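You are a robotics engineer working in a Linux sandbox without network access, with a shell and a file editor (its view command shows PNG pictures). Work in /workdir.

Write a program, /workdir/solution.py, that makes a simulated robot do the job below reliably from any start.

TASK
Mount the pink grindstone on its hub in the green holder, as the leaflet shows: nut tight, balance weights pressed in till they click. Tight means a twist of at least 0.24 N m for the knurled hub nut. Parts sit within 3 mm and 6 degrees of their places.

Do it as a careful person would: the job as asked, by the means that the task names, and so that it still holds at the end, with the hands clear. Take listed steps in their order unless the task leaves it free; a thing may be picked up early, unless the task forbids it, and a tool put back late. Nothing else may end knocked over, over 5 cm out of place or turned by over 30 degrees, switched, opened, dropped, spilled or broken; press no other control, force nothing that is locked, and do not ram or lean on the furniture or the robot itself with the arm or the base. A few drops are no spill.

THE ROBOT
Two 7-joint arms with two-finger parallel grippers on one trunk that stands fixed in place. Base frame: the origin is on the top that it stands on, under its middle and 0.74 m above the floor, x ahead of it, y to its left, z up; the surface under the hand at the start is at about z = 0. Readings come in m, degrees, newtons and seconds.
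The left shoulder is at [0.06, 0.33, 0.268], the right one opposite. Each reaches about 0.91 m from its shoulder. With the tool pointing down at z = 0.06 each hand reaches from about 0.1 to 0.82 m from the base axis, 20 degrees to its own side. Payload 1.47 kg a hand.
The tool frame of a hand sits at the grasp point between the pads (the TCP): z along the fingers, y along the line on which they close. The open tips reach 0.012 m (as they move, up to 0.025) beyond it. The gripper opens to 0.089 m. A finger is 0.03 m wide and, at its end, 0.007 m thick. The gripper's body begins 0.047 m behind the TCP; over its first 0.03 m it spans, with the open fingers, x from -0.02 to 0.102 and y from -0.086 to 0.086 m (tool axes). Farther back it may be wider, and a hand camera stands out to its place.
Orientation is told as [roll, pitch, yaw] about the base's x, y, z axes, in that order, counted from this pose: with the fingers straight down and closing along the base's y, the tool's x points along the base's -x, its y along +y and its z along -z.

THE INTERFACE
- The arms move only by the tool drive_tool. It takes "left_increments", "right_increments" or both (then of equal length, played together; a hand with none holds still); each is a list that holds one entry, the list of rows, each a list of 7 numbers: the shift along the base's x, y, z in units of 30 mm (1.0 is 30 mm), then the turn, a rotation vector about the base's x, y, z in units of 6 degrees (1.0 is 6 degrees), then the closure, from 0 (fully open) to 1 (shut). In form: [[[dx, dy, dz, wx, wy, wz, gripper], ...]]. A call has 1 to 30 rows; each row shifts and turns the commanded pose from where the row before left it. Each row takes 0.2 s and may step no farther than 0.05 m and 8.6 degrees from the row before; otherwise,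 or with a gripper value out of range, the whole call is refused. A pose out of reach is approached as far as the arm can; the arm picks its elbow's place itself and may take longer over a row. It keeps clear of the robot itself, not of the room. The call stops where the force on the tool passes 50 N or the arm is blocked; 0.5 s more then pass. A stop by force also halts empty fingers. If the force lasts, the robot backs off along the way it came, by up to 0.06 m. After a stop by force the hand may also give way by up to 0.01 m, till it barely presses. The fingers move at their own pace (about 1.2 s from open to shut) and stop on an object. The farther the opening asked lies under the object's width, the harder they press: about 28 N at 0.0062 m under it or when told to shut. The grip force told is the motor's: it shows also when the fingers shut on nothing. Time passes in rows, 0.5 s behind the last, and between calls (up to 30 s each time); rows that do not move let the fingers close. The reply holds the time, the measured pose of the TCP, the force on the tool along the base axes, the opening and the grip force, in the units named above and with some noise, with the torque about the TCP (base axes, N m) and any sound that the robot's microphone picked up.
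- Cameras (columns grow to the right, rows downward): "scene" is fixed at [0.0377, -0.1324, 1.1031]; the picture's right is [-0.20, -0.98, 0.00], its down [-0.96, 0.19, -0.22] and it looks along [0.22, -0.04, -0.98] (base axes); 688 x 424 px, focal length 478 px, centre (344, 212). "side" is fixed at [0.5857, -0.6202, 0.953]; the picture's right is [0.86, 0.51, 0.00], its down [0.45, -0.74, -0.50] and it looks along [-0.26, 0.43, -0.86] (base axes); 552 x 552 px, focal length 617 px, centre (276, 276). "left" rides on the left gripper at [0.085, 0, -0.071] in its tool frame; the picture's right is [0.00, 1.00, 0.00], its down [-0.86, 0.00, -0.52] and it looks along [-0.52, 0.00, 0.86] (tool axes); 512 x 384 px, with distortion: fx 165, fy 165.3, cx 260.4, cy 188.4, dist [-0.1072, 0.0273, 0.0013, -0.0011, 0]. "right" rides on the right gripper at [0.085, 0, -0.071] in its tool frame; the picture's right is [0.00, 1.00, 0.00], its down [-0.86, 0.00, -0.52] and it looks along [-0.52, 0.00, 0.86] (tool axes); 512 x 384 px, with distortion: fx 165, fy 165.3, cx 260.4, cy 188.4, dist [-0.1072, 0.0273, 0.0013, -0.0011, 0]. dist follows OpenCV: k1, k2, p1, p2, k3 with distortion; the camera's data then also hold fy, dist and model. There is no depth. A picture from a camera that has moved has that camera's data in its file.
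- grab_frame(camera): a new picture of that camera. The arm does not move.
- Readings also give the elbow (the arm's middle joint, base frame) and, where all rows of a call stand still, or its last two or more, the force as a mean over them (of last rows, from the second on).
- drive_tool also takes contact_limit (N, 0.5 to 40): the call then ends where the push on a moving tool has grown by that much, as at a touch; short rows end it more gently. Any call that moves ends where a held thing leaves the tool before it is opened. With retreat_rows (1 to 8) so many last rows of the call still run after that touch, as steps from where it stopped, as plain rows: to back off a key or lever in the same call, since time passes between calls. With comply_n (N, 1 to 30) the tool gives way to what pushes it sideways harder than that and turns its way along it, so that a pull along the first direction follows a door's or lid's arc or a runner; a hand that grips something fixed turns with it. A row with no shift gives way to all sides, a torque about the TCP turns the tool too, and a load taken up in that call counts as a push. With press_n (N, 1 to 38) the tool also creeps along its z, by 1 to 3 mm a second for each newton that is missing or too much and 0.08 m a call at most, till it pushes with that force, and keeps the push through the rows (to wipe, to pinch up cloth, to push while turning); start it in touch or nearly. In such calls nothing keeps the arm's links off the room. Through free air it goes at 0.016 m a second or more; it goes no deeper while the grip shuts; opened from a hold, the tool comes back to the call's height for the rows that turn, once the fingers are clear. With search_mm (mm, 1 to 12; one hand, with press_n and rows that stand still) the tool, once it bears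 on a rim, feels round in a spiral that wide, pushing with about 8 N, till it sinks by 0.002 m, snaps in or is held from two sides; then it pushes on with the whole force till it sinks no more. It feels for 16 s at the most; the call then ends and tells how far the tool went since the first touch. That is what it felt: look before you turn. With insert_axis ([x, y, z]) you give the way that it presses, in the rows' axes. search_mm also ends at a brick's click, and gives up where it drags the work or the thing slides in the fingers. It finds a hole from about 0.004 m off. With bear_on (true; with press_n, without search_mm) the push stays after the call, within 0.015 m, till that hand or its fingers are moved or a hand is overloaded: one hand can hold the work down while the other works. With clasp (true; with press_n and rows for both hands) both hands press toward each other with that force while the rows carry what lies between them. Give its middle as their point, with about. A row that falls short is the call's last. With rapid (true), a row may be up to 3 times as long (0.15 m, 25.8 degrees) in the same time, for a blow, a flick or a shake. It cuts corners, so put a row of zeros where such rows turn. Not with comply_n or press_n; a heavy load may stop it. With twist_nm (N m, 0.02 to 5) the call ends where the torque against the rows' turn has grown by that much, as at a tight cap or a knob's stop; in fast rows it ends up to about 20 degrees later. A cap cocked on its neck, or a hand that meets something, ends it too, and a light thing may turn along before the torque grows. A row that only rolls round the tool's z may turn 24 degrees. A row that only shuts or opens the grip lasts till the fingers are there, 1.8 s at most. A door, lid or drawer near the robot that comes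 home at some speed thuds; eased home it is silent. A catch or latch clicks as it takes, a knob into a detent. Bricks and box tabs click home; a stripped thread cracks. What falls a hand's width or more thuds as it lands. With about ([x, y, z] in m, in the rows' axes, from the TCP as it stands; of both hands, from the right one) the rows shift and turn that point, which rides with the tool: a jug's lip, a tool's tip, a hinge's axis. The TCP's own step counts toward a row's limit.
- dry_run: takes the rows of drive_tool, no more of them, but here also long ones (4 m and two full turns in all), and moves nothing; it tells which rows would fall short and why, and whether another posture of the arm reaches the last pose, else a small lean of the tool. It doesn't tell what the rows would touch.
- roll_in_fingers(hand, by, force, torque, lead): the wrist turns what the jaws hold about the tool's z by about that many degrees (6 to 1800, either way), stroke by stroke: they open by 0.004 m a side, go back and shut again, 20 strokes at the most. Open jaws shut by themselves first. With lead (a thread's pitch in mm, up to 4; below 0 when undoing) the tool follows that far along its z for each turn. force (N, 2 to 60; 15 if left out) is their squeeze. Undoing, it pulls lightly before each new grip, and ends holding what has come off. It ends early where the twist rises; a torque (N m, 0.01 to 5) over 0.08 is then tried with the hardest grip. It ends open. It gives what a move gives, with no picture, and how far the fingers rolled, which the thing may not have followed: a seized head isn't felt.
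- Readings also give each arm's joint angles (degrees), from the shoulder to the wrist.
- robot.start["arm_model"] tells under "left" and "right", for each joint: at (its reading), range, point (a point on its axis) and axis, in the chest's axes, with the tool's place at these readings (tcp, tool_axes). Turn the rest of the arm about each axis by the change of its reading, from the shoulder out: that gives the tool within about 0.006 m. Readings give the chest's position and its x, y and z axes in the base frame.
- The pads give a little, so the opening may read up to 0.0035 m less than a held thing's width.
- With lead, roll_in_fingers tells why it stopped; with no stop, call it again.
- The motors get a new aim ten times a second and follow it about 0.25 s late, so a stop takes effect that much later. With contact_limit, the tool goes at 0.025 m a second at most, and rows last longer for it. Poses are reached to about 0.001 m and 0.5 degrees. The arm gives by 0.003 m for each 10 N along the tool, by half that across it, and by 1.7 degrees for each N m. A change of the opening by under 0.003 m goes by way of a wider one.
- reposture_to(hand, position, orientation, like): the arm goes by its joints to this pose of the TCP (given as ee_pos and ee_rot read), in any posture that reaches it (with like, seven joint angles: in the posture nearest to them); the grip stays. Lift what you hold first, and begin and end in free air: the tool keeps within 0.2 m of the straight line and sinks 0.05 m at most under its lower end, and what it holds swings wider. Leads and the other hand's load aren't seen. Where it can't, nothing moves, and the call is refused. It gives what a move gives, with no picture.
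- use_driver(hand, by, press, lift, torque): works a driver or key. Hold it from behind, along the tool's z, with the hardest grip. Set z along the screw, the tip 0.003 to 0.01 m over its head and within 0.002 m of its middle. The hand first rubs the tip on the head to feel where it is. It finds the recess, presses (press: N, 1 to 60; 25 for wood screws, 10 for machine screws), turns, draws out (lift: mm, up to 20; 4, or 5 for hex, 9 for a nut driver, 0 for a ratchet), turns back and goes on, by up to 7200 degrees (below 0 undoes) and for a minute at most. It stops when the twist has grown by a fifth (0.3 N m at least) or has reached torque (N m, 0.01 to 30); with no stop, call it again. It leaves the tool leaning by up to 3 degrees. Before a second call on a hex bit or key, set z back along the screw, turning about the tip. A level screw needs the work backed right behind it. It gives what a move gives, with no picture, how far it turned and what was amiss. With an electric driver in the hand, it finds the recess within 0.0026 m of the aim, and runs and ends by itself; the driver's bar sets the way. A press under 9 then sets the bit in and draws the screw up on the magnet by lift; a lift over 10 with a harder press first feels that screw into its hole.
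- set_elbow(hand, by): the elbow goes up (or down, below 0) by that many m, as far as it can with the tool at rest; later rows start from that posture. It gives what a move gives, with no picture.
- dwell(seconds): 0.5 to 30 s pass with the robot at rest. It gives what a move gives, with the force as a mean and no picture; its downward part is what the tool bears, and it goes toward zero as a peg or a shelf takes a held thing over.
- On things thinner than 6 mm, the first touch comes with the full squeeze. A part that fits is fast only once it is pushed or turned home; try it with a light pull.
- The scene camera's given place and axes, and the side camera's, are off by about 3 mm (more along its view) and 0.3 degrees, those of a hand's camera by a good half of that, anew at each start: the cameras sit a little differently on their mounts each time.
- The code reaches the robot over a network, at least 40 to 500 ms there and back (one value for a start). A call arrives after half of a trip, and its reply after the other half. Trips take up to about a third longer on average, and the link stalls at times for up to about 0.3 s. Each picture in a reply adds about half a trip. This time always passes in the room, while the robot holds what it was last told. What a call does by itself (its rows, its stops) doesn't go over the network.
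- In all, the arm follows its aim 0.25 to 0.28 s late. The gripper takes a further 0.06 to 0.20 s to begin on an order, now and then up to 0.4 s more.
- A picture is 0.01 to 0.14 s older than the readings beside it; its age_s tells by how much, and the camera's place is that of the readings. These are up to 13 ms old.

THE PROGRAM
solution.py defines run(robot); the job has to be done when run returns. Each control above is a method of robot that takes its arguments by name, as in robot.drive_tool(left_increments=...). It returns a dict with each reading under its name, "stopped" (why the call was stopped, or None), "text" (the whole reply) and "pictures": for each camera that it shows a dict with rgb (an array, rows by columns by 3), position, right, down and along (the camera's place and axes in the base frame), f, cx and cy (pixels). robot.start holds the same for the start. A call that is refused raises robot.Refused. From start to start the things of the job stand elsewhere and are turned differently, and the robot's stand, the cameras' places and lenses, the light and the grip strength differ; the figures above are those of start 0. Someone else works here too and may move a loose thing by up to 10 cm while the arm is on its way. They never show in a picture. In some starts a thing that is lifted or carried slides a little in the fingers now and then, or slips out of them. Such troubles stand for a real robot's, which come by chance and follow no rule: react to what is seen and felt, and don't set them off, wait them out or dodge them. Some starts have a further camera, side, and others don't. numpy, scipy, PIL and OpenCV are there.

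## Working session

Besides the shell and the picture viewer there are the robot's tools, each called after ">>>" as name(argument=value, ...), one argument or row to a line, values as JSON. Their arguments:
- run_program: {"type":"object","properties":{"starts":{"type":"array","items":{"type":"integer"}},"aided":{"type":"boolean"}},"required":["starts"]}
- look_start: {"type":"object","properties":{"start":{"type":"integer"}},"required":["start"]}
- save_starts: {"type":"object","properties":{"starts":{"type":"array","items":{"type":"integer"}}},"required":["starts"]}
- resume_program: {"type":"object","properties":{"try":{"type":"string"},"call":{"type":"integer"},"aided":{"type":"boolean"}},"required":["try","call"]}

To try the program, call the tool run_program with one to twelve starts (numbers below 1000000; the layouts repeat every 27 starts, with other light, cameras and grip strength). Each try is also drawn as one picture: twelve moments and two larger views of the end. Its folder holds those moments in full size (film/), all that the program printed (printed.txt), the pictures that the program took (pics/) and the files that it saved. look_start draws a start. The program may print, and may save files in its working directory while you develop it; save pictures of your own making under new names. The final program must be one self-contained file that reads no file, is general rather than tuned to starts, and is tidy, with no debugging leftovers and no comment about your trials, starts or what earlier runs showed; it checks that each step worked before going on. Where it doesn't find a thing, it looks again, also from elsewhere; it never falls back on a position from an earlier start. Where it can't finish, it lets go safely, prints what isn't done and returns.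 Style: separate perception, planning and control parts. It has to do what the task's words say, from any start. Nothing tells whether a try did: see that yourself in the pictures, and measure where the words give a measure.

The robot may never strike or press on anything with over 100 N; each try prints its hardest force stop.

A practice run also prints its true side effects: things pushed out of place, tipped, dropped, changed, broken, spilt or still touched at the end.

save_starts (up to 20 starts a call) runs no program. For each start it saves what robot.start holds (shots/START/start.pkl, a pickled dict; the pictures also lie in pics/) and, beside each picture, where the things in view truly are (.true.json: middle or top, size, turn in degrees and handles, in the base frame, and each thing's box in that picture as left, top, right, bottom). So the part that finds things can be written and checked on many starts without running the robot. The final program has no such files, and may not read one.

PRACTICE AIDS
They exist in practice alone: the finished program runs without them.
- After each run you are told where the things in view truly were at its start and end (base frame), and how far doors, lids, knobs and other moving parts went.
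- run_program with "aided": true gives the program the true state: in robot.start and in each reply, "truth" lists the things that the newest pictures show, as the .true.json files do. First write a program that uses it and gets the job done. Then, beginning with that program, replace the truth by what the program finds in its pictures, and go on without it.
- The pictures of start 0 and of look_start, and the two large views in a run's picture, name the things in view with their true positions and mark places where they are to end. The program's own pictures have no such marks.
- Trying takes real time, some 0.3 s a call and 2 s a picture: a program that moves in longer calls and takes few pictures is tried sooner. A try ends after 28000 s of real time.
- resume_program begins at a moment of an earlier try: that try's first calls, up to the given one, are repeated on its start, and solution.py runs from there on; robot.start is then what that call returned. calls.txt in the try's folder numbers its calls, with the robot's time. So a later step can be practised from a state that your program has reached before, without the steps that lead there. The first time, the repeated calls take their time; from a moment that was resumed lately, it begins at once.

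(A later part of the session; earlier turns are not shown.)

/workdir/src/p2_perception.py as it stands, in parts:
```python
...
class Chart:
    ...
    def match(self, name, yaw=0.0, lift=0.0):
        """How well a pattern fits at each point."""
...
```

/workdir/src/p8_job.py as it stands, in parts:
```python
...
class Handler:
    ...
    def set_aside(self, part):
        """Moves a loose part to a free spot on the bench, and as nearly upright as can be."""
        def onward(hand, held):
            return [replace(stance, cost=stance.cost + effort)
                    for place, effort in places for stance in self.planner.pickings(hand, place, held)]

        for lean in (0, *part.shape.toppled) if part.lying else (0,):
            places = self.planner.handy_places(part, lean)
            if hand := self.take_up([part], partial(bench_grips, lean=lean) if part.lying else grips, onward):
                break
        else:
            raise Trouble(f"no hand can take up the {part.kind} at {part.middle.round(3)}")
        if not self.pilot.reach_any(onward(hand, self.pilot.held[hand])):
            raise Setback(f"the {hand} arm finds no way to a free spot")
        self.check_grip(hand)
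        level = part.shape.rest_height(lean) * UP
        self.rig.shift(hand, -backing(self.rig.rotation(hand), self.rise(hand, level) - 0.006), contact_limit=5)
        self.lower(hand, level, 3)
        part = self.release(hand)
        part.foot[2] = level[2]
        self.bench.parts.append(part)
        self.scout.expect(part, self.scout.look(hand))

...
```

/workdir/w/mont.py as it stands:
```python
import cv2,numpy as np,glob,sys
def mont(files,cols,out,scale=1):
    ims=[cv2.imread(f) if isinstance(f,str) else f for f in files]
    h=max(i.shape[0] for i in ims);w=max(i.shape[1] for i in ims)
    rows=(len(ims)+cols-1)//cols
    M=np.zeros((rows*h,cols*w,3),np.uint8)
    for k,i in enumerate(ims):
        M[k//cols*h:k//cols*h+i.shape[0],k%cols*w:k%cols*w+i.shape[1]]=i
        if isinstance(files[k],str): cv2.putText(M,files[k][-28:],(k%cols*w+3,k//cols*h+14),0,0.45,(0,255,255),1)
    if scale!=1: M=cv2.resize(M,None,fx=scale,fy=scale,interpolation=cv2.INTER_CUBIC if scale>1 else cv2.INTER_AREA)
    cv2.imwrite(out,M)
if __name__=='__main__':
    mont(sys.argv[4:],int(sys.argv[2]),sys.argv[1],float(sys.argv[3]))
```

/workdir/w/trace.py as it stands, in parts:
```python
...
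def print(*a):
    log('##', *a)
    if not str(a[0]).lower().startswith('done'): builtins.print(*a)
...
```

```bash
cd /workdir; f() { sed -n "$1" runs/019_start12/log.txt | grep -v "view \|repos\|fit_fallen" | sed 's/  */ /g; s/, /,/g; s/drive //; s/contact_limit=/c/; s/STOP stopped in row//; s/; the commanded.*//' | cut -c1-170; }; f 202,222p; echo ...; f 276,296p
```

```text
## Setback: the arms cannot both reach the stone's next place.
 274.5 dwell l [ 412.1 -297.2 133.3] [-0.2,32.2,180.0] F [-7.9,4.4,-3.3] Mz 0.33 w 0.0858 3.6 
 274.5 dwell r [ 555.8 -331.3 135.9] [-0.1,32.9,-25.7] F [8.0,-3.7,-2.2] Mz -0.02 w 0.086 2.7 
 275.9 l [ 411.3 -296.4 133.1] [-0.1,32.2,179.9] F [-1.9,0.7,-3.2] Mz 0.06 w 0.0854 1.5  3 (left hand): the held thing left the tool
 275.9 r [ 556. -330.8 134.6] [-0.1,32.9,-25.9] F [1.0,-0.4,-3.0] Mz -0.02 w 0.0859 0.6  3 (left hand): the held thing left the tool
 277.3 dwell l [ 410.6 -296.2 132.8] [0.0,31.9,-179.9] F [-2.6,0.3,0.2] Mz 0.05 w 0.0854 2.8 
 277.3 dwell r [ 556.7 -330.7 135.4] [-0.1,32.8,-25.9] F [2.9,-1.0,-3.4] Mz -0.06 w 0.0859 0.7 
 279.0 l [ 410.5 -296. 133.8] [0.1,32.0,-179.9] F [0.3,-0.6,0.1] Mz -0.02 w 0.0854 0.0  4 (left hand): the held thing left the tool
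 279.0 r [ 557.8 -331.1 135.3] [-0.1,32.9,-25.8] F [-0.5,0.1,-0.1] Mz -0.02 w 0.0853 0.0  4 (left hand): the held thing left the tool
 281.9 l [ 398.4 -296.4 131.8] [0.1,31.9,-179.9] F [0.3,0.0,0.4] Mz 0.0 w 0.085 0.0 
 281.9 r [ 567.5 -335.6 135. ] [-0.1,32.9,-25.8] F [0.5,0.2,0.7] Mz -0.01 w 0.0853 0.0 
 283.6 l [ 397.1 -296.5 139.8] [0.1,31.9,-179.9] F [-0.2,-1.1,0.4] Mz 0.0 w 0.085 0.0 
 283.6 r [ 567. -335.4 140.1] [-0.1,32.9,-25.8] F [0.1,-0.1,0.1] Mz 0.0 w 0.0853 0.0 
>> search_near [[ 0.4873 -0.2968 0.1459]]
 290.9 dwell l [ 383.3 -259.3 162. ] [-0.1,5.2,-149.8] F [0.1,1.1,-0.3] Mz 0.03 w 0.085 0.0 
 298.2 dwell r [ 349. -357.2 161.7] [0.1,5.0,179.9] F [-0.1,0.5,-0.4] Mz -0.03 w 0.0853 0.0 
...
## Setback: the arms cannot both reach the stone's next place.
 356.9 dwell l [ 431.2 -303.7 120.5] [5.1,42.2,-179.9] F [-9.5,4.3,-3.3] Mz 0.37 w 0.0867 4.9 
 356.9 dwell r [ 562.6 -332.9 148.1] [-0.1,22.6,-23.3] F [9.3,-5.3,-2.9] Mz 0.13 w 0.0868 2.3 
 358.6 l [ 431.7 -304.2 120.9] [5.1,42.2,-179.8] F [-8.4,5.8,-3.4] Mz 0.21 w 0.0865 4.3 
 358.6 r [ 563. -332.7 147.2] [-0.2,22.7,-23.2] F [8.7,-4.7,-3.1] Mz 0.15 w 0.0868 2.6 
 360.0 dwell l [ 431.7 -304.1 120.9] [5.1,42.2,-179.8] F [-8.4,4.6,-3.5] Mz 0.19 w 0.0865 3.5 
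 360.0 dwell r [ 563. -332.7 147.1] [-0.2,22.7,-23.2] F [8.3,-4.1,-2.8] Mz 0.15 w 0.0868 2.7 
 366.9 l c8 [ 432.1 -303.4 74.3] [5.2,42.3,-179.4] F [-2.2,1.2,-2.8] Mz 0.02 w 0.085 1.2  30 (left hand): the held thing left the tool
 366.9 r c8 [ 563.3 -332.4 100.3] [-0.2,22.7,-23.5] F [2.4,-1.1,-1.7] Mz 0.01 w 0.0855 3.3  30 (left hand): the held thing left the tool
 368.3 dwell l [ 433.1 -303.7 75.8] [5.1,42.2,-179.6] F [-1.2,-0.1,-1.8] Mz 0.0 w 0.0851 0.1 
 368.3 dwell r [ 563.2 -332.3 101.3] [-0.2,22.5,-23.5] F [-0.3,0.4,-1.3] Mz -0.02 w 0.0849 0.0 
 371.5 l [ 418. -301.6 76.2] [5.0,42.2,-179.7] F [-1.2,0.6,-2.9] Mz 0.0 w 0.0845 0.1 
 371.5 r [ 576.8 -337.9 101.6] [-0.2,22.5,-23.5] F [-0.4,-0.1,-1.0] Mz 0.01 w 0.0849 0.0 
 374.2 l [ 418.1 -302.6 139.9] [5.1,42.2,-179.7] F [-0.3,-0.5,0.2] Mz 0.01 w 0.085 0.0 
 374.2 r [ 577.5 -338.5 138.8] [-0.2,22.5,-23.5] F [-0.5,-0.2,0.5] Mz 0.02 w 0.0849 0.1 
>> search_near [[ 0.4914 -0.3016 0.1479]]
 382.7 dwell r [ 523.5 -263.5 161.5] [0.0,5.2,-29.9] F [-0.4,0.0,-0.4] Mz -0.03 w 0.0849 0.1 
```

```bash
cd /workdir; cat > w/st.py <<'EOF'
import sys, glob, re
for d in sorted(glob.glob(f'runs/{sys.argv[1]}_start*')):
    L = open(d + '/log.txt').read().split('\n')
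    try: e = next(i for i, l in enumerate(L) if l.startswith('>> inspect [stone'))
    except StopIteration: continue
    s = max(i for i in range(e) if 'FIT check_hold' in L[i])
    t = max(i for i in range(e) if L[i].startswith('>> take'))
    out = [d[5:], 'stops%d' % (sum('left the tool' in l for l in L[t:s]) // 2), re.sub(r'.*ax (\[.*?\]).*ERR (\[.*?\]).*', r'ax\1 E\2', L[s]).replace('  ', ' ')]
    rows = [l for l in L[s:e] if re.match(r' +[\d.]+ (drive|dwell) ', l)]
    for a, b in zip(rows[::2], rows[1::2]):
        z = float(re.search(r'\[.*? +([-\d.]+) *\]', a).group(1)); F = [eval(re.search(r'F (\[.*?\])', x).group(1)) for x in (a, b)]
        sq = ((F[0][0] - F[1][0]) ** 2 + (F[0][1] - F[1][1]) ** 2) ** .5 / 2
        out.append(('d' if 'dwell' in a else 'f' if 'contact' in a else 'm') + '%.0f/%.0f/%.1f' % (z, sq, F[0][2] + F[1][2]) + ('L' if 'left the' in a else 'C' if 'STOP' in a else ''))
    out.append(re.sub(r'.*stone \[.*? +([\d.]+) *\] ax.*tilt (\d+).*', r'-> \1 t\2', next(l for l in L[e:] if 'FIT inspect' in l)))
    print(' '.join(out))
EOF
python3 w/st.py '01[89]'
```

```text
018_start1 stops0 ax[0.5 0.1] E[ 0.4 0.6 -0.5] m79/8/-2.2 d80/8/-3.2 m80/4/-3.3L m81/0/0.8 m79/0/0.0 m133/0/-1.2 -> 55.9 t0
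018_start10 stops1 ax[0.4 2.3] E[ 0.8 -0.2 -0.7] m86/9/-6.4 d86/8/-6.8 f56/6/-1.9 m58/0/-0.2 m57/0/-0.6 m133/0/0.2 -> 55.9 t0
018_start12 stops1 ax[0.6 2.9] E[0.6 0.1 0.2] m79/8/-0.4 d79/8/0.3 m80/0/-0.9 m79/0/0.2 m133/0/-0.7 -> 56.1 t0
018_start13 stops0 ax[0.7 1.1] E[ 0.3 0.2 -0.4] m83/8/-5.6 d83/8/-6.0 f54/8/-2.2 m56/1/-1.4 m55/0/-1.2 m133/0/0.7 -> 56.5 t0
018_start17 stops0 ax[-0.  0.2] E[ 0.6 -0.2 -0.1] m78/8/-6.7 d78/7/-6.1 f48/6/-1.7 m48/1/0.1L m48/0/-0.5 m132/0/0.0 -> 56.1 t0
018_start21 stops0 ax[ 0.5 -0.5] E[ 0.6 -0.3 -0. ] m89/7/-5.4 d89/7/-6.3 f60/6/-3.1 m60/1/1.6 m60/1/-0.8 m133/0/-0.5 -> 55.5 t0
018_start22 stops0 ax[-0.1 -1.1] E[-0.3 0.  0.2] m81/8/-2.5 d81/8/-3.7 f51/7/0.3 m51/1/0.2L m50/1/0.6 m134/1/1.0 -> 56.8 t0
018_start24 stops0 ax[-0.5 -0.7] E[2.2 3.3 0.1] d107/12/-0.3 m110/1/0.1L m108/0/0.9 m132/0/-1.5 -> 85.6 t23
018_start26 stops0 ax[0.8 0.8] E[ 0.2 -0.1 0. ] m80/10/-3.1 d80/10/-2.1 m80/4/-4.8L m82/0/0.0 m133/0/0.2 -> 55.6 t0
018_start3 stops1 ax[-1.  2.1] E[-0.2 0.4 -0. ] m83/9/-6.1 d83/9/-5.8 f54/8/-2.4 m54/1/-1.8L m54/0/-0.9 m133/0/2.5 -> 55.5 t0
018_start4 stops1 ax[-0.3 0.3] E[ 0.5 -0.7 -0. ] m78/9/-2.5 d78/10/-3.6 f49/8/0.0 m50/0/-0.5L m50/0/0.3 m132/1/0.6 -> 56.3 t0
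018_start9 stops1 ax[-1.3 0.5] E[ 0.2 -0.1 -0.8] m81/9/-2.4 d81/9/-3.4 m85/2/-1.6L m80/1/-0.4 m134/0/0.4 -> 55.7 t0
019_start11 stops0 ax[0.6 0.3] E[0.3 0.1 0.3] m75/11/-5.5 d75/10/-5.5 f45/8/-0.1 d45/9/-1.7 m46/1/1.3L m46/0/0.7 m138/0/-1.0 -> 56.5 t0
019_start15 stops0 ax[0.6 0. ] E[ 0.4 -0.2 0.2] m81/12/-6.3 d81/11/-6.7 f51/12/-3.5 m52/2/-0.4L m51/0/0.7 m139/0/1.7 -> 56.4 t0
019_start17 stops0 ax[-0.7 0.2] E[-0.4 -0.2 0.3] m84/7/-6.3 d84/7/-6.5 f53/5/-1.3 m54/0/0.0 m53/0/-0.4 m139/0/-0.6 -> 56.4 t0
019_start2 stops1 ax[-0.4 0.7] E[-0.1 -0.5 -0. ] m80/9/-3.8 d80/10/-2.8 m80/7/-2.7L m82/2/-1.8L m79/0/-1.3 m139/1/-1.0 -> 73. t7
019_start22 stops0 ax[1.5 0.8] E[0.1 0.1 0.2] m79/11/-5.9 d79/11/-6.7 f52/2/-1.0L d51/2/-2.1 m51/0/0.6 m140/0/1.7 -> 55.8 t0
019_start24 stops1 ax[1.2 2.6] E[-0.  0.7 0. ] m86/9/-6.3 d86/8/-7.3 f56/7/-2.0 m56/1/1.0 m56/0/0.0 m140/0/0.9 -> 55.1 t0
019_start3 stops1 ax[-0.5 1.8] E[ 0.4 1.1 -0. ] m77/9/-3.7 d77/9/-3.2 m78/5/-5.6L m78/1/0.3 m78/0/-0.6 m139/0/0.5 -> 55.5 t0
019_start4 stops0 ax[-1.3 1.4] E[ 0.2 0.3 -0. ] m74/8/-6.0 d74/9/-5.8 f46/7/-2.8 d46/7/-2.1 m47/1/-0.4L m46/0/-0.5 m139/0/1.0 -> 55.9 t0
019_start5 stops0 ax[-0.2 0.3] E[-0.2 0.  0.2] m80/9/-3.0 d80/8/-2.8 m83/1/-0.9 m81/0/1.1 m138/0/0.6 -> 71.2 t7
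019_start6 stops0 ax[-1.8 -3.3] E[-0.2 -0.3 -0.3] m73/9/-6.3 d73/8/-6.5 f41/7/-1.7 m42/1/1.0L m40/0/0.0 m139/0/-0.4 -> 55.4 t0
019_start7 stops1 ax[ 0.6 -0.2] E[ 0.3 0.1 -0.3] m84/8/-4.7 d84/8/-5.4 f52/5/-2.6 m53/0/1.9 m52/0/1.1 m139/0/0.2 -> 56.5 t0
```

```bash
cd /workdir; cat > w/st2.py <<'EOF'
import sys, glob, re
for d in sorted(glob.glob(f'runs/{sys.argv[1]}_start*')):
    L = open(d + '/log.txt').read().split('\n')
    try: e = next(i for i, l in enumerate(L) if l.startswith('>> inspect [stone'))
    except StopIteration: continue
    t = max(i for i in range(e) if L[i].startswith('>> take'))
    s = min(i for i in range(t, e) if 'FIT check_hold' in L[i]) - 6
    out = [d[5:]]
    rows = [l for l in L[s:e] if re.match(r' +[\d.]+ (dwell) ', l)]
    for a, b in zip(rows[::2], rows[1::2]):
        z = float(re.search(r'\[.*? +([-\d.]+) *\]', a).group(1)); F = [eval(re.search(r'F (\[.*?\])', x).group(1)) for x in (a, b)]
        out.append('%.0f:(%.0f %.0f %.1f)' % (z, F[0][0] + F[1][0], F[0][1] + F[1][1], F[0][2] + F[1][2]))
    print(' '.join(out))
EOF
python3 w/st2.py '019'; grep -n "SPIGOT_TOP\|STUD_TOP\|\"hub\":\|\"stone\":" src/p1_model.py
```

```text
019_start11 31:(1 -0 -6.3) 129:(-0 -0 -5.7) 130:(0 0 -5.8) 97:(1 -0 -5.4) 75:(1 -0 -5.5) 45:(-1 0 -1.7)
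019_start15 36:(-1 0 -5.3) 134:(0 0 -5.0) 135:(-1 -0 -5.9) 102:(-1 0 -5.6) 81:(0 -1 -6.7)
019_start17 39:(-0 1 -7.1) 136:(-1 1 -5.4) 138:(-0 0 -5.8) 106:(1 -0 -5.8) 84:(0 0 -6.5)
019_start2 30:(-0 -0 -5.9) 128:(-1 0 -6.2) 126:(-1 0 -2.1) 135:(1 -0 -6.5) 102:(0 1 -5.4) 80:(-1 -0 -2.8)
019_start22 35:(1 1 -6.2) 134:(-1 0 -5.8) 133:(1 1 -6.0) 102:(-1 0 -6.1) 79:(1 0 -6.7) 51:(-1 -1 -2.1)
019_start24 38:(2 -1 -6.3) 42:(-0 0 -6.2) 138:(0 1 -6.4) 139:(0 -1 -5.7) 106:(0 1 -2.3) 86:(-0 -0 -7.3)
019_start3 32:(-1 -0 -6.5) 113:(-1 -0 -5.8) 132:(1 1 -5.6) 132:(1 -0 -3.4) 99:(0 -0 -2.5) 77:(-0 0 -3.2)
019_start4 32:(1 0 -7.4) 129:(-1 -0 -6.5) 130:(0 0 -5.9) 96:(0 -0 -5.9) 74:(-0 -1 -5.8) 46:(0 -1 -2.1)
019_start5 34:(-0 -0 -4.9) 135:(0 0 -4.0) 136:(-0 1 -3.4) 102:(-0 0 -4.1) 80:(-0 0 -2.8)
019_start6 32:(0 -1 -6.1) 131:(1 -0 -5.6) 131:(-0 -1 -6.0) 98:(1 -1 -6.1) 73:(-1 -0 -6.5)
019_start7 38:(-2 1 -6.2) 136:(0 1 -6.2) 138:(1 -0 -1.6) 104:(-1 -1 -6.1) 106:(1 -1 -6.7) 84:(-0 -1 -5.4)
110:    "hub": Shape(((0.0165, 0.0, 0.012), (0.029, 0.012, 0.023), (0.0125, 0.023, 0.049),
113:    "stone": Shape(((0.075, 0.0, 0.016),), bore=0.013),
118:COUNTS = {"stone": 1, "blotter": 2, "flange": 1, "hub": 1, "nut": 1, "weight": 3}
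119:STAND_HEIGHTS = {"stone": 0.030, "blotter": 0.020}
130:SPIGOT_TOP, STUD_TOP = (HUB_SEAT + section[2] for section in SHAPES["hub"].sections[2:])
```

```bash
cd /workdir; cat w/off.py | head -70; cat w/ed.py; grep -n "weight slipped" runs/019_start22/log.txt; tail -32 runs/019_start22/log.txt | grep -v "view \|dwell\|repos" | sed 's/  */ /g' | cut -c1-260
```

```text
import glob,pickle,json,sys,time
exec(''.join(open(f).read() for f in sorted(glob.glob('/workdir/src/p[0-9]*.py'))))
from mont import mont
np.set_printoptions(precision=3,suppress=True,linewidth=200)
LAY=pickle.load(open('/workdir/w/layouts.pkl','rb'))
KIND={'wheel hub':'hub','blue card blotter':'blotter','pink grindstone':'stone','outer flange':'flange','knurled hub nut':'nut','brass balance weight':'weight'}
def rpy(e): return Rotation.from_euler('xyz',e,degrees=True).as_matrix()@TOOL_DOWN
def mkview(c,p,S,ch,bc=None):
    links=np.vstack([MAST]+[ch[h].column for h in HANDS]+[ch[h].links(np.array(S[h+'_joint angles']))[0] for h in HANDS])
    v=View(c,p,links,[(np.array(S[h+'_ee_pos']),rpy(S[h+'_ee_rot']),hand_boxes(S[h+'_gripper_width'],S[h+'_gripper_width'])) for h in HANDS],bc); v.rgb=p['rgb']; return v
def startviews(s):
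    S=pickle.load(open(f'/workdir/shots/{s}/start.pkl','rb')); ch={h:Chain(S,h) for h in HANDS}
    return S,[mkview(c,p,S,ch) for c,p in S['pictures'].items()]
def truepart(t):
    k=KIND[t['name']];c=np.array(t['centre'])
    if t['tilt']>45:
        ax=heading(float(t['yaw'])-90);return Part(k,c-ax*SHAPES[k].height/2,ax)
    return Part(k,np.array([c[0],c[1],t['foot_top_z'][0]]))
def truebench(s):
    l=LAY[s];lf=[t for t in l['T'] if t['name']=='leaflet'][0]
    b=Bench(Place(np.array([*l['H'],0]),l['yaw']),Place(np.array([*lf['centre'][:2],0])-heading(lf['yaw']+90.)*0.0965,lf['yaw']+90),[np.zeros(3),np.array([.06,.33,0]),np.array([.06,-.33,0])])
    b.fixtures['crate']=Place(b.holder.to_base([0.338,-0.41,0]),l['yaw']+3)
    for t in l['T']:
        if t['name'] in KIND: b.parts.append(truepart(t))
        n=t['name'].split()[-1]
        if n in('block','board'): b.fixtures[n]=Place(np.array([*t['centre'][:2],0]),t['yaw'])
        if n=='rest': b.stands.append(spheres(np.array([*t['centre'][:2],0.025])+0.026*heading(YAWS),0.01))
    return b
def yp(R): return round(float(wrap(azimuth(R[:,1])-90))),round(float(np.degrees(np.arctan2(R[2,0],-R[2,2]))))
def loadviews(d,err=True):
    V=[]
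    try: E=pickle.load(open(d+'/calib.pkl','rb'))
    except FileNotFoundError: E=None
    for f in sorted(glob.glob(d+'/v[0-9]*.pkl')):
        r=pickle.load(open(f,'rb'));p=r['picture'];p['rgb']=cv2.imdecode(np.frombuffer(p['png'],np.uint8),1)
        v=View(r['camera'],p,r['links'],r['hands'],r['colour']);v.rgb=p['rgb'];v.truth=r['truth'];v.tag=r['tag'];v.id=int(f[-7:-4]);v.rec=r
        if err and E and v.camera in E['errors']: v.remount(E['errors'][v.camera])
        V.append(v)
    return V,E
import os
RUNS=[d for d in sorted(glob.glob('/workdir/runs/01[23]_*')) if os.path.exists(d+'/calib.pkl')]
def trueparts(V):
    P=[]
    for v in V:
        for t in v.truth or []:
            if t['name'] in KIND and all(level_gap(p.middle,np.array(t['centre']))>0.005 or p.kind!=KIND[t['name']] for p in P): P.append(truepart(t))
    return P
def crop(v,c,half=0.04,size=200,parts=(),pts=None):
    px=v.project(c[None])[0];r=half/v.pixel_size(c);k=size/(2*r)
    M=np.array([[k,0,size/2-k*px[0]],[0,k,size/2-k*px[1]]])
    im=cv2.warpAffine(np.clip(v.rgb[...,::-1]*(130/v.bench_colour.mean()),0,255).astype(np.uint8),M,(size,size),flags=cv2.INTER_CUBIC)
    L=[outline(v,p)[0]@p.frame.T+p.foot for p in parts]+([] if pts is None else [pts])
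    for P,col in zip(L,((0,255,0),(0,0,255),(255,255,0))*5):
        for q in v.project(P)@M[:,:2].T+M[:,2]:
            if 0<=q[0]<size-1 and 0<=q[1]<size-1: im[int(q[1]+.5),int(q[0]+.5)]=col
    return im
def label(im,t):
    for i,l in enumerate(t.split('\n')): cv2.putText(im,l,(2,11+12*i),0,0.38,(0,255,255),1)
    return im
def sub(p,*pairs):
    p='/workdir/'+p;s=open(p).read()
    for a,b in zip(pairs[::2],pairs[1::2]):
        assert s.count(a)==1,(s.count(a),a)
        s=s.replace(a,b)
    open(p,'w').write(s)
def between(p,a,b,new):
    p='/workdir/'+p;s=open(p).read();i=s.index(a);j=s.index(b,i) if b else len(s)
    open(p,'w').write(s[:i]+new+s[j:])
574:## Setback: the weight slipped out of the right hand.
>> inspect_weight []
 FIT inspect_weight weight [ 330.2 -154.9 79. ] ax [0. 0.] s0.22 ERR [-18.8 30.1 -0.5] tilt 0 yaw 36.0
>> search_near [[ 0.3289 -0.1531 0.0905]]
 FIT fit_fallen weight [ 309.1 -300.6 6. ] ax [57.2 3.2] s0.66 ERR [0.6 0.1 0. ] tilt 90 yaw -88.0
 FIT fit_fallen weight [ 279.9 -252.7 6. ] ax [ 54.1 -19. ] s0.05 ERR [-29.2 43.5 0. ] tilt 90 yaw -88.0
 FIT fit_fallen weight [ 360.3 -250.9 6. ] ax [-51.1 -25.9] s0.11 ERR [30. 43.9 -0. ] tilt 90 yaw -88.0
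 FIT fit_fallen weight [ 413.9 -187.5 6. ] ax [ -0.1 -57.3] s0.07 ERR [ 64.9 -14. -85. ] tilt 0 yaw 36.0
 FIT fit_fallen weight [ 386.8 -323.9 6. ] ax [ 47.5 -32.1] s0.36 ERR [ 76.3 -30.4 -0. ] tilt 90 yaw -88.0
 FIT fit_fallen weight [494.7 -24.4 6. ] ax [-42.9 38. ] s0.38 ERR [137. 168.2 -85. ] tilt 0 yaw 36.0
>> note [[weight [ 309.1 -300.6 6. ] ax [57.2 3.2]]]
<< inspect_weight False
>> set_aside [weight [ 309.1 -300.6 6. ] ax [57.2 3.2]]
## Stopped: no hand can take up the weight at [ 0.321 -0.3 0.006]. Not done: third weight in.
 cpu 10.2
```

```bash
cd /workdir; cat src/p1_model.py | sed -n 1,215p
```

```text
"""Mounts a grindstone on its hub in the holder, in the order of the leaflet:
hub, blotter, stone, blotter, outer flange, nut, three balance weights.

The file has five parts: model, perception, planning, control and the job itself.
Lengths are in metres and angles in degrees, in the robot's base frame unless said otherwise.
"""
import itertools
from dataclasses import dataclass, field, replace
from functools import partial

import cv2
import numpy as np
from scipy import ndimage
from scipy.optimize import least_squares
from scipy.spatial.distance import cdist
from scipy.spatial.transform import Rotation

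# ======================================================================================
# Model: the parts, the bench and the robot
# ======================================================================================

HANDS = ("left", "right")
UP = np.array([0.0, 0.0, 1.0])
TOOL_DOWN = np.diag([-1.0, 1.0, -1.0])


class Trouble(Exception):
    """The job cannot go on; the message tells what was seen or felt."""


class Setback(Trouble):
    """A step did not work, but may be tried again."""


def unit(vectors):
    return vectors / np.maximum(np.linalg.norm(vectors, axis=-1, keepdims=True), 1e-12)


def heading(angle):
    """Level unit vector(s) at an angle from the base's x."""
    angle = np.radians(angle)
    return np.stack([np.cos(angle), np.sin(angle), np.zeros_like(angle)], axis=-1)


def azimuth(vector):
    return np.degrees(np.arctan2(vector[..., 1], vector[..., 0]))


def wrap(angle, period=360.0):
    return (angle + period / 2) % period - period / 2


def turn(vector):
    """Rotation matrix of a rotation vector."""
    return Rotation.from_rotvec(np.array(vector, float), degrees=True).as_matrix()


def tool_rotation(pitch, yaw):
    """Tool axes with a level closing line; a positive pitch raises the hand's camera."""
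    return turn(np.multiply.outer(yaw, UP)) @ turn([0, pitch, 0]) @ TOOL_DOWN


def level_gap(a, b):
    return np.linalg.norm((a - b)[..., :2], axis=-1)


def lattice(*ranges):
    """All combinations of the values given for each coordinate, one to a row."""
    return np.stack(np.meshgrid(*ranges, indexing="ij"), axis=-1).reshape(-1, len(ranges))


def spaced(low, high, step):
    return np.linspace(low, high, int(np.ceil((high - low) / step - 1e-9)) + 1)


def other(hand):
    return HANDS[1 - HANDS.index(hand)]


@dataclass(frozen=True)
class Shape:
    """A turned part: its sections as (radius, bottom, top) from the foot up, and its bore's radius.

    `gripped` is the section that the fingers hold; `toppled` are the leans at which it rests if it falls over.
    """
    sections: tuple
    bore: float = 0.0
    gripped: int = 0
    toppled: tuple = ()

    @property
    def radius(self):
        return max(section[0] for section in self.sections)

    @property
    def height(self):
        return self.sections[-1][2]

    @property
    def grip_width(self):
        return 2 * self.sections[self.gripped][0]

    def rest_height(self, lean):
        """How high the middle of the foot is over the lowest point."""
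        sine, cosine = np.sin(np.radians(lean)), np.cos(np.radians(lean))
        return max(radius * sine - height * cosine for radius, *ends in self.sections for height in ends)


SHAPES = {
    "hub": Shape(((0.0165, 0.0, 0.012), (0.029, 0.012, 0.023), (0.0125, 0.023, 0.049),
                  (0.006, 0.049, 0.069)), gripped=2, toppled=(35, 90, 116)),
    "blotter": Shape(((0.029, 0.0, 0.002),), bore=0.013),
    "stone": Shape(((0.075, 0.0, 0.016),), bore=0.013),
    "flange": Shape(((0.029, 0.0, 0.012),), bore=0.013),
    "nut": Shape(((0.0145, 0.0, 0.018),), bore=0.0063, toppled=(90,)),
    "weight": Shape(((0.003, 0.0, 0.006), (0.006, 0.006, 0.023)), gripped=1, toppled=(90,)),
}
COUNTS = {"stone": 1, "blotter": 2, "flange": 1, "hub": 1, "nut": 1, "weight": 3}
STAND_HEIGHTS = {"stone": 0.030, "blotter": 0.020}

PLATE_HALF, PLATE_TOP = 0.055, 0.010
COLLAR_HALF, COLLAR_TOP = 0.0282, 0.044
HOLE_CIRCLE = 0.022
THREAD_LEAD_MM = 1.75
STONE_WEIGHT = 6.2

# Heights of the parts' feet in the finished stack.
HUB_SEAT, LOWER_BLOTTER_SEAT, STONE_SEAT, UPPER_BLOTTER_SEAT = 0.032, 0.055, 0.057, 0.073
FLANGE_SEAT, NUT_SEAT, NUT_START, WEIGHT_SEAT = 0.0743, 0.0863, 0.096, 0.079
SPIGOT_TOP, STUD_TOP = (HUB_SEAT + section[2] for section in SHAPES["hub"].sections[2:])

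LEAFLET_WIDTH, LEAFLET_LENGTH, LEAFLET_SLOPE = 0.42, 0.305, 60.5
# The bench top around the holder: towards the wall behind the leaflet, and to the left.
BENCH_DEPTH, BENCH_WIDTH = (-0.38, 0.45), (-0.60, 0.64)


@dataclass(eq=False)
class Part:
    """Where a part is believed to be: the middle of its foot and its axis from there."""
    kind: str
    foot: np.ndarray
    axis: np.ndarray = field(default_factory=UP.copy)
    mounted: bool = False

    @property
    def shape(self):
        return SHAPES[self.kind]

    @property
    def middle(self):
        return self.foot + self.axis * self.shape.height / 2

    @property
    def lean(self):
        return np.degrees(np.arctan2(level_gap(self.axis, 0), self.axis[2]))

    @property
    def lying(self):
        return self.lean > 45

    @property
    def ground(self):
        """The height of its lowest point."""
        return self.foot[2] - self.shape.rest_height(self.lean)

    @property
    def frame(self):
        """The least rotation that takes the base's z to the part's axis."""
        return turn(unit(np.cross(UP, self.axis)) * self.lean)

    def moved(self, rotation, shift):
        return replace(self, foot=rotation @ self.foot + shift, axis=rotation @ self.axis)

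    def seen_from(self, rotation, origin):
        """The part in the axes of a tool."""
        return self.moved(rotation.T, -rotation.T @ origin)


@dataclass
class Place:
    """A spot on the bench with a direction."""
    origin: np.ndarray
    yaw: float

    def to_base(self, points):
        return np.asarray(points, float) @ turn(self.yaw * UP).T + self.origin

    def to_local(self, points):
        return (points - self.origin) @ turn(self.yaw * UP)


def leaflet_points(across, up):
    """Points of the sheet, in the axes of a Place at the middle of its lower edge."""
    slope = np.radians(LEAFLET_SLOPE)
    return np.stack(np.broadcast_arrays(up * np.cos(slope), across, up * np.sin(slope)), axis=-1)


def spheres(points, radius):
    """Obstacles are rows of x, y, z and radius."""
    points = np.reshape(points, (-1, 3))
    return np.column_stack([points, np.broadcast_to(radius, len(points))])


FULL_OPENING = 0.0888
FINGER_HALF = 0.0155
CAMERA_IN_TOOL = np.array([0.085, 0.0, -0.071])
MAST = np.vstack([
    spheres(lattice(spaced(-0.10, 0.061, 0.02), [-0.017, 0.0, 0.017], [0.07, 0.088]), 0.016),
    spheres([0.0, 0.0, 0.025], 0.056),
    spheres(np.linspace([0.0, 0.0, 0.1], [-0.23, 0.0, 1.0], 26), 0.026)])


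def tip_depth(opening):
    """How far the fingertips reach beyond the TCP."""
    return np.sqrt(0.055 ** 2 - (opening / 2 - 0.009) ** 2) - 0.03
```

```bash
cd /workdir; cat src/p1_model.py | sed -n 215,313p; cat w/fake.py | head -120
```

```text
    return np.sqrt(0.055 ** 2 - (opening / 2 - 0.009) ** 2) - 0.03


def hand_boxes(narrow, wide):
    """Boxes (low and high corner, tool axes) that hold the hand at all openings in a range."""
    tip = tip_depth(np.clip(0.018, narrow, wide))
    inner, outer = narrow / 2, wide / 2
    finger = np.array([
        [[-FINGER_HALF, inner, tip - 0.011], [FINGER_HALF, outer + 0.007, tip]],
        [[-FINGER_HALF, inner, tip - 0.042], [FINGER_HALF, outer + 0.014, tip - 0.011]],
        [[-0.02, inner, tip - 0.068], [0.02, outer + 0.032, tip - 0.042]],
        [[-0.02, 0.02, -0.11], [0.02, 0.055 + 0.7 * outer, tip - 0.062]]])
    mirrored = np.sort(finger * [1, -1, 1], axis=1)
    body = np.array([
        [[-0.039, -0.054, -0.15], [0.039, 0.054, -0.052]],
        [[-0.06, -0.03, -0.125], [-0.03, 0.03, -0.08]],
        [[0.03, -0.022, -0.11], [0.113, 0.022, -0.062]],
        [[-0.046, -0.046, -0.25], [0.046, 0.046, -0.15]]])
    return np.concatenate([finger, mirrored, body])


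class Chain:
    """Kinematics of one arm; all methods work on many postures at once."""

    def __init__(self, start, hand):
        model = start["arm_model"][hand]
        axes, chest = np.array(start["chest axes"]), np.array(start["chest position"])
        self.reference = np.array(model["at"])
        self.limits = np.array(model["range"]).T
        self.points = np.array(model["point"]) @ axes + chest
        self.axes = unit(np.array(model["axis"]) @ axes)
        self.tcp = np.array(model["tcp"]) @ axes + chest
        self.tool = (np.array(model["tool_axes"]) @ axes).T
        self.shoulder = self.points[0]
        self.column = spheres(np.linspace(self.shoulder * [1, 1, 0], self.shoulder, 9),
                              [0.066, 0.056, 0.056, 0.056, 0.056, 0.056, 0.06, 0.075, 0.09])

    def forward(self, joints):
        """TCP, tool axes, and a point and the axis of each joint."""
        angles = np.atleast_2d(joints) - self.reference
        rotation, shift = np.tile(np.eye(3), (len(angles), 1, 1)), np.zeros((len(angles), 3))
        points, axes = [], []
        for point, axis, angle in zip(self.points, self.axes, angles.T):
            points.append(rotation @ point + shift)
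            axes.append(rotation @ axis)
            rotation = rotation @ turn(np.outer(angle, axis))
            shift = points[-1] - rotation @ point
        return (rotation @ self.tcp + shift, rotation @ self.tool,
                np.stack(points, axis=1), np.stack(axes, axis=1))

    def links(self, joints):
        """Spheres along the upper arm, the forearm and the wrist."""
        points = self.forward(joints)[2]
        spans = ((1, 3, [0.08] * 5), (3, 5, [0.08, 0.075, 0.065, 0.06, 0.06, 0.07]), (5, 6, [0.07, 0.05]))
        rows = []
        for first, last, radii in spans:
            for step, radius in enumerate(radii, 1):
                centre = points[:, first] + (points[:, last] - points[:, first]) * step / len(radii)
                rows.append(spheres(centre, radius))
        return np.stack(rows, axis=1)

    def seed(self, positions, rotations):
        """Elbow-up postures that face the poses."""
        joints = np.tile([0.0, 0.0, 0.0, 110.0, 0.0, 70.0, 0.0], (len(positions), 1))
        wrists = positions - 0.25 * rotations[:, :, 2]
        joints[:, 0] = azimuth(wrists - self.shoulder) * np.sign(self.axes[0, 2])
        _, tool, _, axes = self.forward(joints)
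        yaw = wrap(azimuth(rotations[:, :, 1]) - azimuth(tool[:, :, 1]))
        joints[:, 6] = yaw * np.sign(axes[:, 6, 2])
        return joints

    def solve(self, positions, rotations, joints):
        """Postures near the given ones that reach the poses, and the strain of each (inf: none)."""
        joints, mobility = joints.copy(), np.array([1.0, 1.0, 0.4, 1.0, 1.0, 1.0, 1.0])
        unsolved = np.arange(len(joints))
        for _ in range(30):
            tcp, tool, points, axes = self.forward(joints[unsolved])
            twist = Rotation.from_matrix(rotations[unsolved] @ tool.transpose(0, 2, 1)).as_rotvec()
            error = np.hstack([positions[unsolved] - tcp, 0.3 * twist])
            rates = np.concatenate([np.cross(axes, tcp[:, None] - points), 0.3 * axes], axis=2)
            rates *= mobility[:, None]
            normal = rates.transpose(0, 2, 1) @ rates + 2e-4 * np.eye(6)
            step = np.degrees(rates @ np.linalg.solve(normal, error[..., None]))[..., 0] * mobility
            step /= np.maximum(1.0, np.abs(step).max(axis=1, keepdims=True) / 20)
            joints[unsolved] = np.clip(joints[unsolved] + step, self.limits[0] + 3, self.limits[1] - 3)
            unsolved = unsolved[np.linalg.norm(error, axis=1) > 3e-4]
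            if not len(unsolved):
                break
        strain = self.strain(joints)
        strain[unsolved] = np.inf
        return joints, strain

    def strain(self, joints):
        """About 0 for an easy posture; 1 and more near a joint's end, twisted or stretched out."""
        room = np.minimum(joints - self.limits[0], self.limits[1] - joints)
        cramped = np.clip(1 - room / [30, 15, 30, 12, 30, 20, 30], 0, None) ** 2
        twisted = (joints[:, 2] / 70) ** 2 + (joints[:, 4] / 110) ** 2
        stretched = np.clip((55 - joints[:, 3]) / 15, 0, None) ** 2
        return 2.5 * cramped.sum(axis=1) + twisted + stretched
"""kinematic stand-in with perception replaced by the truth"""
from off import *
import traceback,copy
class Refused(Exception): pass
class Fake:
    Refused=Refused
    def __init__(s,n):
        s.start=S=pickle.load(open(f'/workdir/shots/{n}/start.pkl','rb'));s.ch={h:Chain(S,h) for h in HANDS}
        s.q={h:np.array(S[h+'_joint angles']) for h in HANDS};s.p={h:np.array(S[h+'_ee_pos']) for h in HANDS};s.R={h:rpy(S[h+'_ee_rot']) for h in HANDS};s.w=dict.fromkeys(HANDS,FULL_OPENING);s.n=0;s.notes=[];s.floor=dict.fromkeys(HANDS,0)
    def reply(s,stopped=None,text=''):
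        s.n+=1;r=dict(stopped=stopped,text=text,time_s=s.n)
        for h in HANDS:
            near=level_gap(s.p['left'],s.p['right'])<0.2 and s.R['left'][2,2]>-0.9
            r.update({h+'_ee_pos':s.p[h].copy(),h+'_ee_rot':Rotation.from_matrix(s.R[h]@TOOL_DOWN).as_euler('xyz',degrees=True),h+'_gripper_width':s.w[h],h+'_gripper_force':20.,h+'_contact_force':-7*s.R[h][:,2],h+'_moment':np.array([0,0,0.3]),h+'_joint angles':s.q[h]})
        return r
    def play(s,h,rows):
        p,R,q=s.p[h],s.R[h],s.q[h];ok=True
        for i,r in enumerate(np.array(rows)):
            assert np.linalg.norm(r[:3])*0.03<=0.05 and np.linalg.norm(r[3:6])*6<=8.6 and 0<=r[6]<=1,r
            p=p+r[:3]*0.03;R=turn(r[3:6]*6)@R
            if i%6==5 or i==len(rows)-1: j,st=s.ch[h].solve(p[None],R[None],q[None]);q=j[0];ok&=bool(np.isfinite(st[0]))
        return p,R,q,ok
    def drive_tool(s,**a):
        for h in HANDS:
            if h+'_increments' in a:
                rows=a[h+'_increments'][0];assert len(rows)<=30
                s.p[h],s.R[h],s.q[h],ok=s.play(h,rows)
                if not ok: s.notes.append('IK:'+'/'.join(f.name for f in traceback.extract_stack()[-7:-3]))
                s.w[h]=max(FULL_OPENING*(1-rows[-1][6]),s.floor[h] if s.w[h]>=s.floor[h] else 0)
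        return s.reply(text='heard: snap')
    def dry_run(s,**a):
        (k,v),=a.items();h=k.split('_')[0];r=s.play(h,v[0])
        if not r[3]: s.notes.append(f'DRY{h}{s.q[h].round()}{r[2].round()}{r[0]}')
        return s.reply(text='every row is in reach' if s.play(k.split('_')[0],v[0])[3] else 'no')
    def dwell(s,seconds): return s.reply()
    def roll_in_fingers(s,hand,**a): s.w[hand]=0.04;return s.reply('the twist at the wrist rose to the torque asked for')
    def grab_frame(s,camera): return dict(text='',pictures=s.start['pictures'])
    def reposture_to(s,hand,position,orientation,like):
        qs=sweep([s.q[hand],np.array(like)]);o=other(hand)
        P=Planner(s.ch,None);g=sphere_gaps(P.arm_spheres(hand,qs),P.arm_spheres(o,s.q[o])).min()
        if g<0.01: s.notes.append(f'ARMS{g:.3f}')
        s.p[hand]=np.array(position);s.R[hand]=rpy(orientation);s.q[hand]=np.array(like);return s.reply()
def go(n,seed=0):
    rng=np.random.default_rng(seed*100+n);G=run.__globals__;tb=truebench(n);F=Fake(n);ev=F.notes
    tb.surveyed=True
    for k in COUNTS:
        while len(tb.loose(k))<COUNTS[k]: tb.parts.append(Planner(F.ch,tb).handy_places(Part(k,tb.holder.origin),0)[0][0])
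    if seed:
        for p in rng.permutation([p for p in tb.parts if p.kind not in STAND_HEIGHTS])[:3]:
            for _ in range(50):
                q=p.moved(np.eye(3),rng.uniform(0.03,0.1)*heading(rng.uniform(0,360)))
                if p.shape.toppled and rng.random()<0.6: q=resting_poses(p.kind,q.foot*[1,1,0],rng.choice(p.shape.toppled))[rng.integers(24)]
                o=Planner(F.ch,tb).obstacles([p]);o=o[o[:,2]-o[:,3]<0.06]*[1,1,0,1]
                if sphere_gaps(part_spheres(q)*[1,1,0,1],o).min()>0.02 and tb.open_at(q.foot[None])[0]: p.foot,p.axis=q.foot,q.axis;break
    G.update(find_holder=lambda v:tb.holder,find_leaflet=lambda v,h:tb.leaflet,calibrate=lambda v,h:(h,{}),find_fixtures=lambda b,v:tb.fixtures,
      find_loose_parts=lambda b,v,l,h:[] if b.parts else tb.parts,fit_part=lambda v,g,*a:(g[0],0.8),fit_resting=lambda v,g,*a:(g[0],0.8 if v else 0))
    a0=rng.uniform(0,120);G['fit_held']=lambda v,p,c:(p,0.8);G['find_holes']=lambda v,f:(f.foot+0.012*UP+HOLE_CIRCLE*heading(a0+np.array([0,120,240.])),0.5)
    out=[];G['print']=lambda *a:None if str(a[0]).lower().startswith(('done','snap')) else out.append(str(a))
    def grasp(self,part,st,held):
        F.floor[st.hand]=part.shape.grip_width;ev.append(f"{part.kind[:2]}{round(part.lean) or ''}:{st.hand[0]}{yp(st.rotation)[1]}c{st.cost:.0f}");return _g(self,part,st,held)
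    def take(self,st,c): ev.append(f'st:{c.touch*1000:.0f}');return _t(self,st,c)
    def reach(self,goal,other_stays=False):
        r=_r(self,goal,other_stays)
        if not r: ev.append('x'+traceback.extract_stack()[-2].name[:3].replace('<ge',traceback.extract_stack()[-4].name[:6]))
        return r
    StoneBearer.squeeze=lambda s,n:True;tb.surveyed=True
    Handler.grasp=grasp;StoneBearer.take=take;Pilot.reach=reach
    t0=time.time()
    try: run(F)
    except Exception: out.append('File'+' '.join(traceback.format_exc()[-150:].split()))
    del G['print'];print(n,seed,F.n,f'{time.time()-t0:.0f}s',*ev,*[o[:700 if 'File' in o else 110] for o in out if 'first had' not in o],flush=True)
_g,_t,_r=Handler.grasp,StoneBearer.take,Pilot.reach
if __name__=='__main__':
    seed=int(sys.argv[1]);L=list(map(int,sys.argv[2:])) or list(LAY)
    import multiprocessing as mp
    with mp.get_context('fork').Pool(2) as P: P.starmap(go,[(n,seed) for n in L],1)
```

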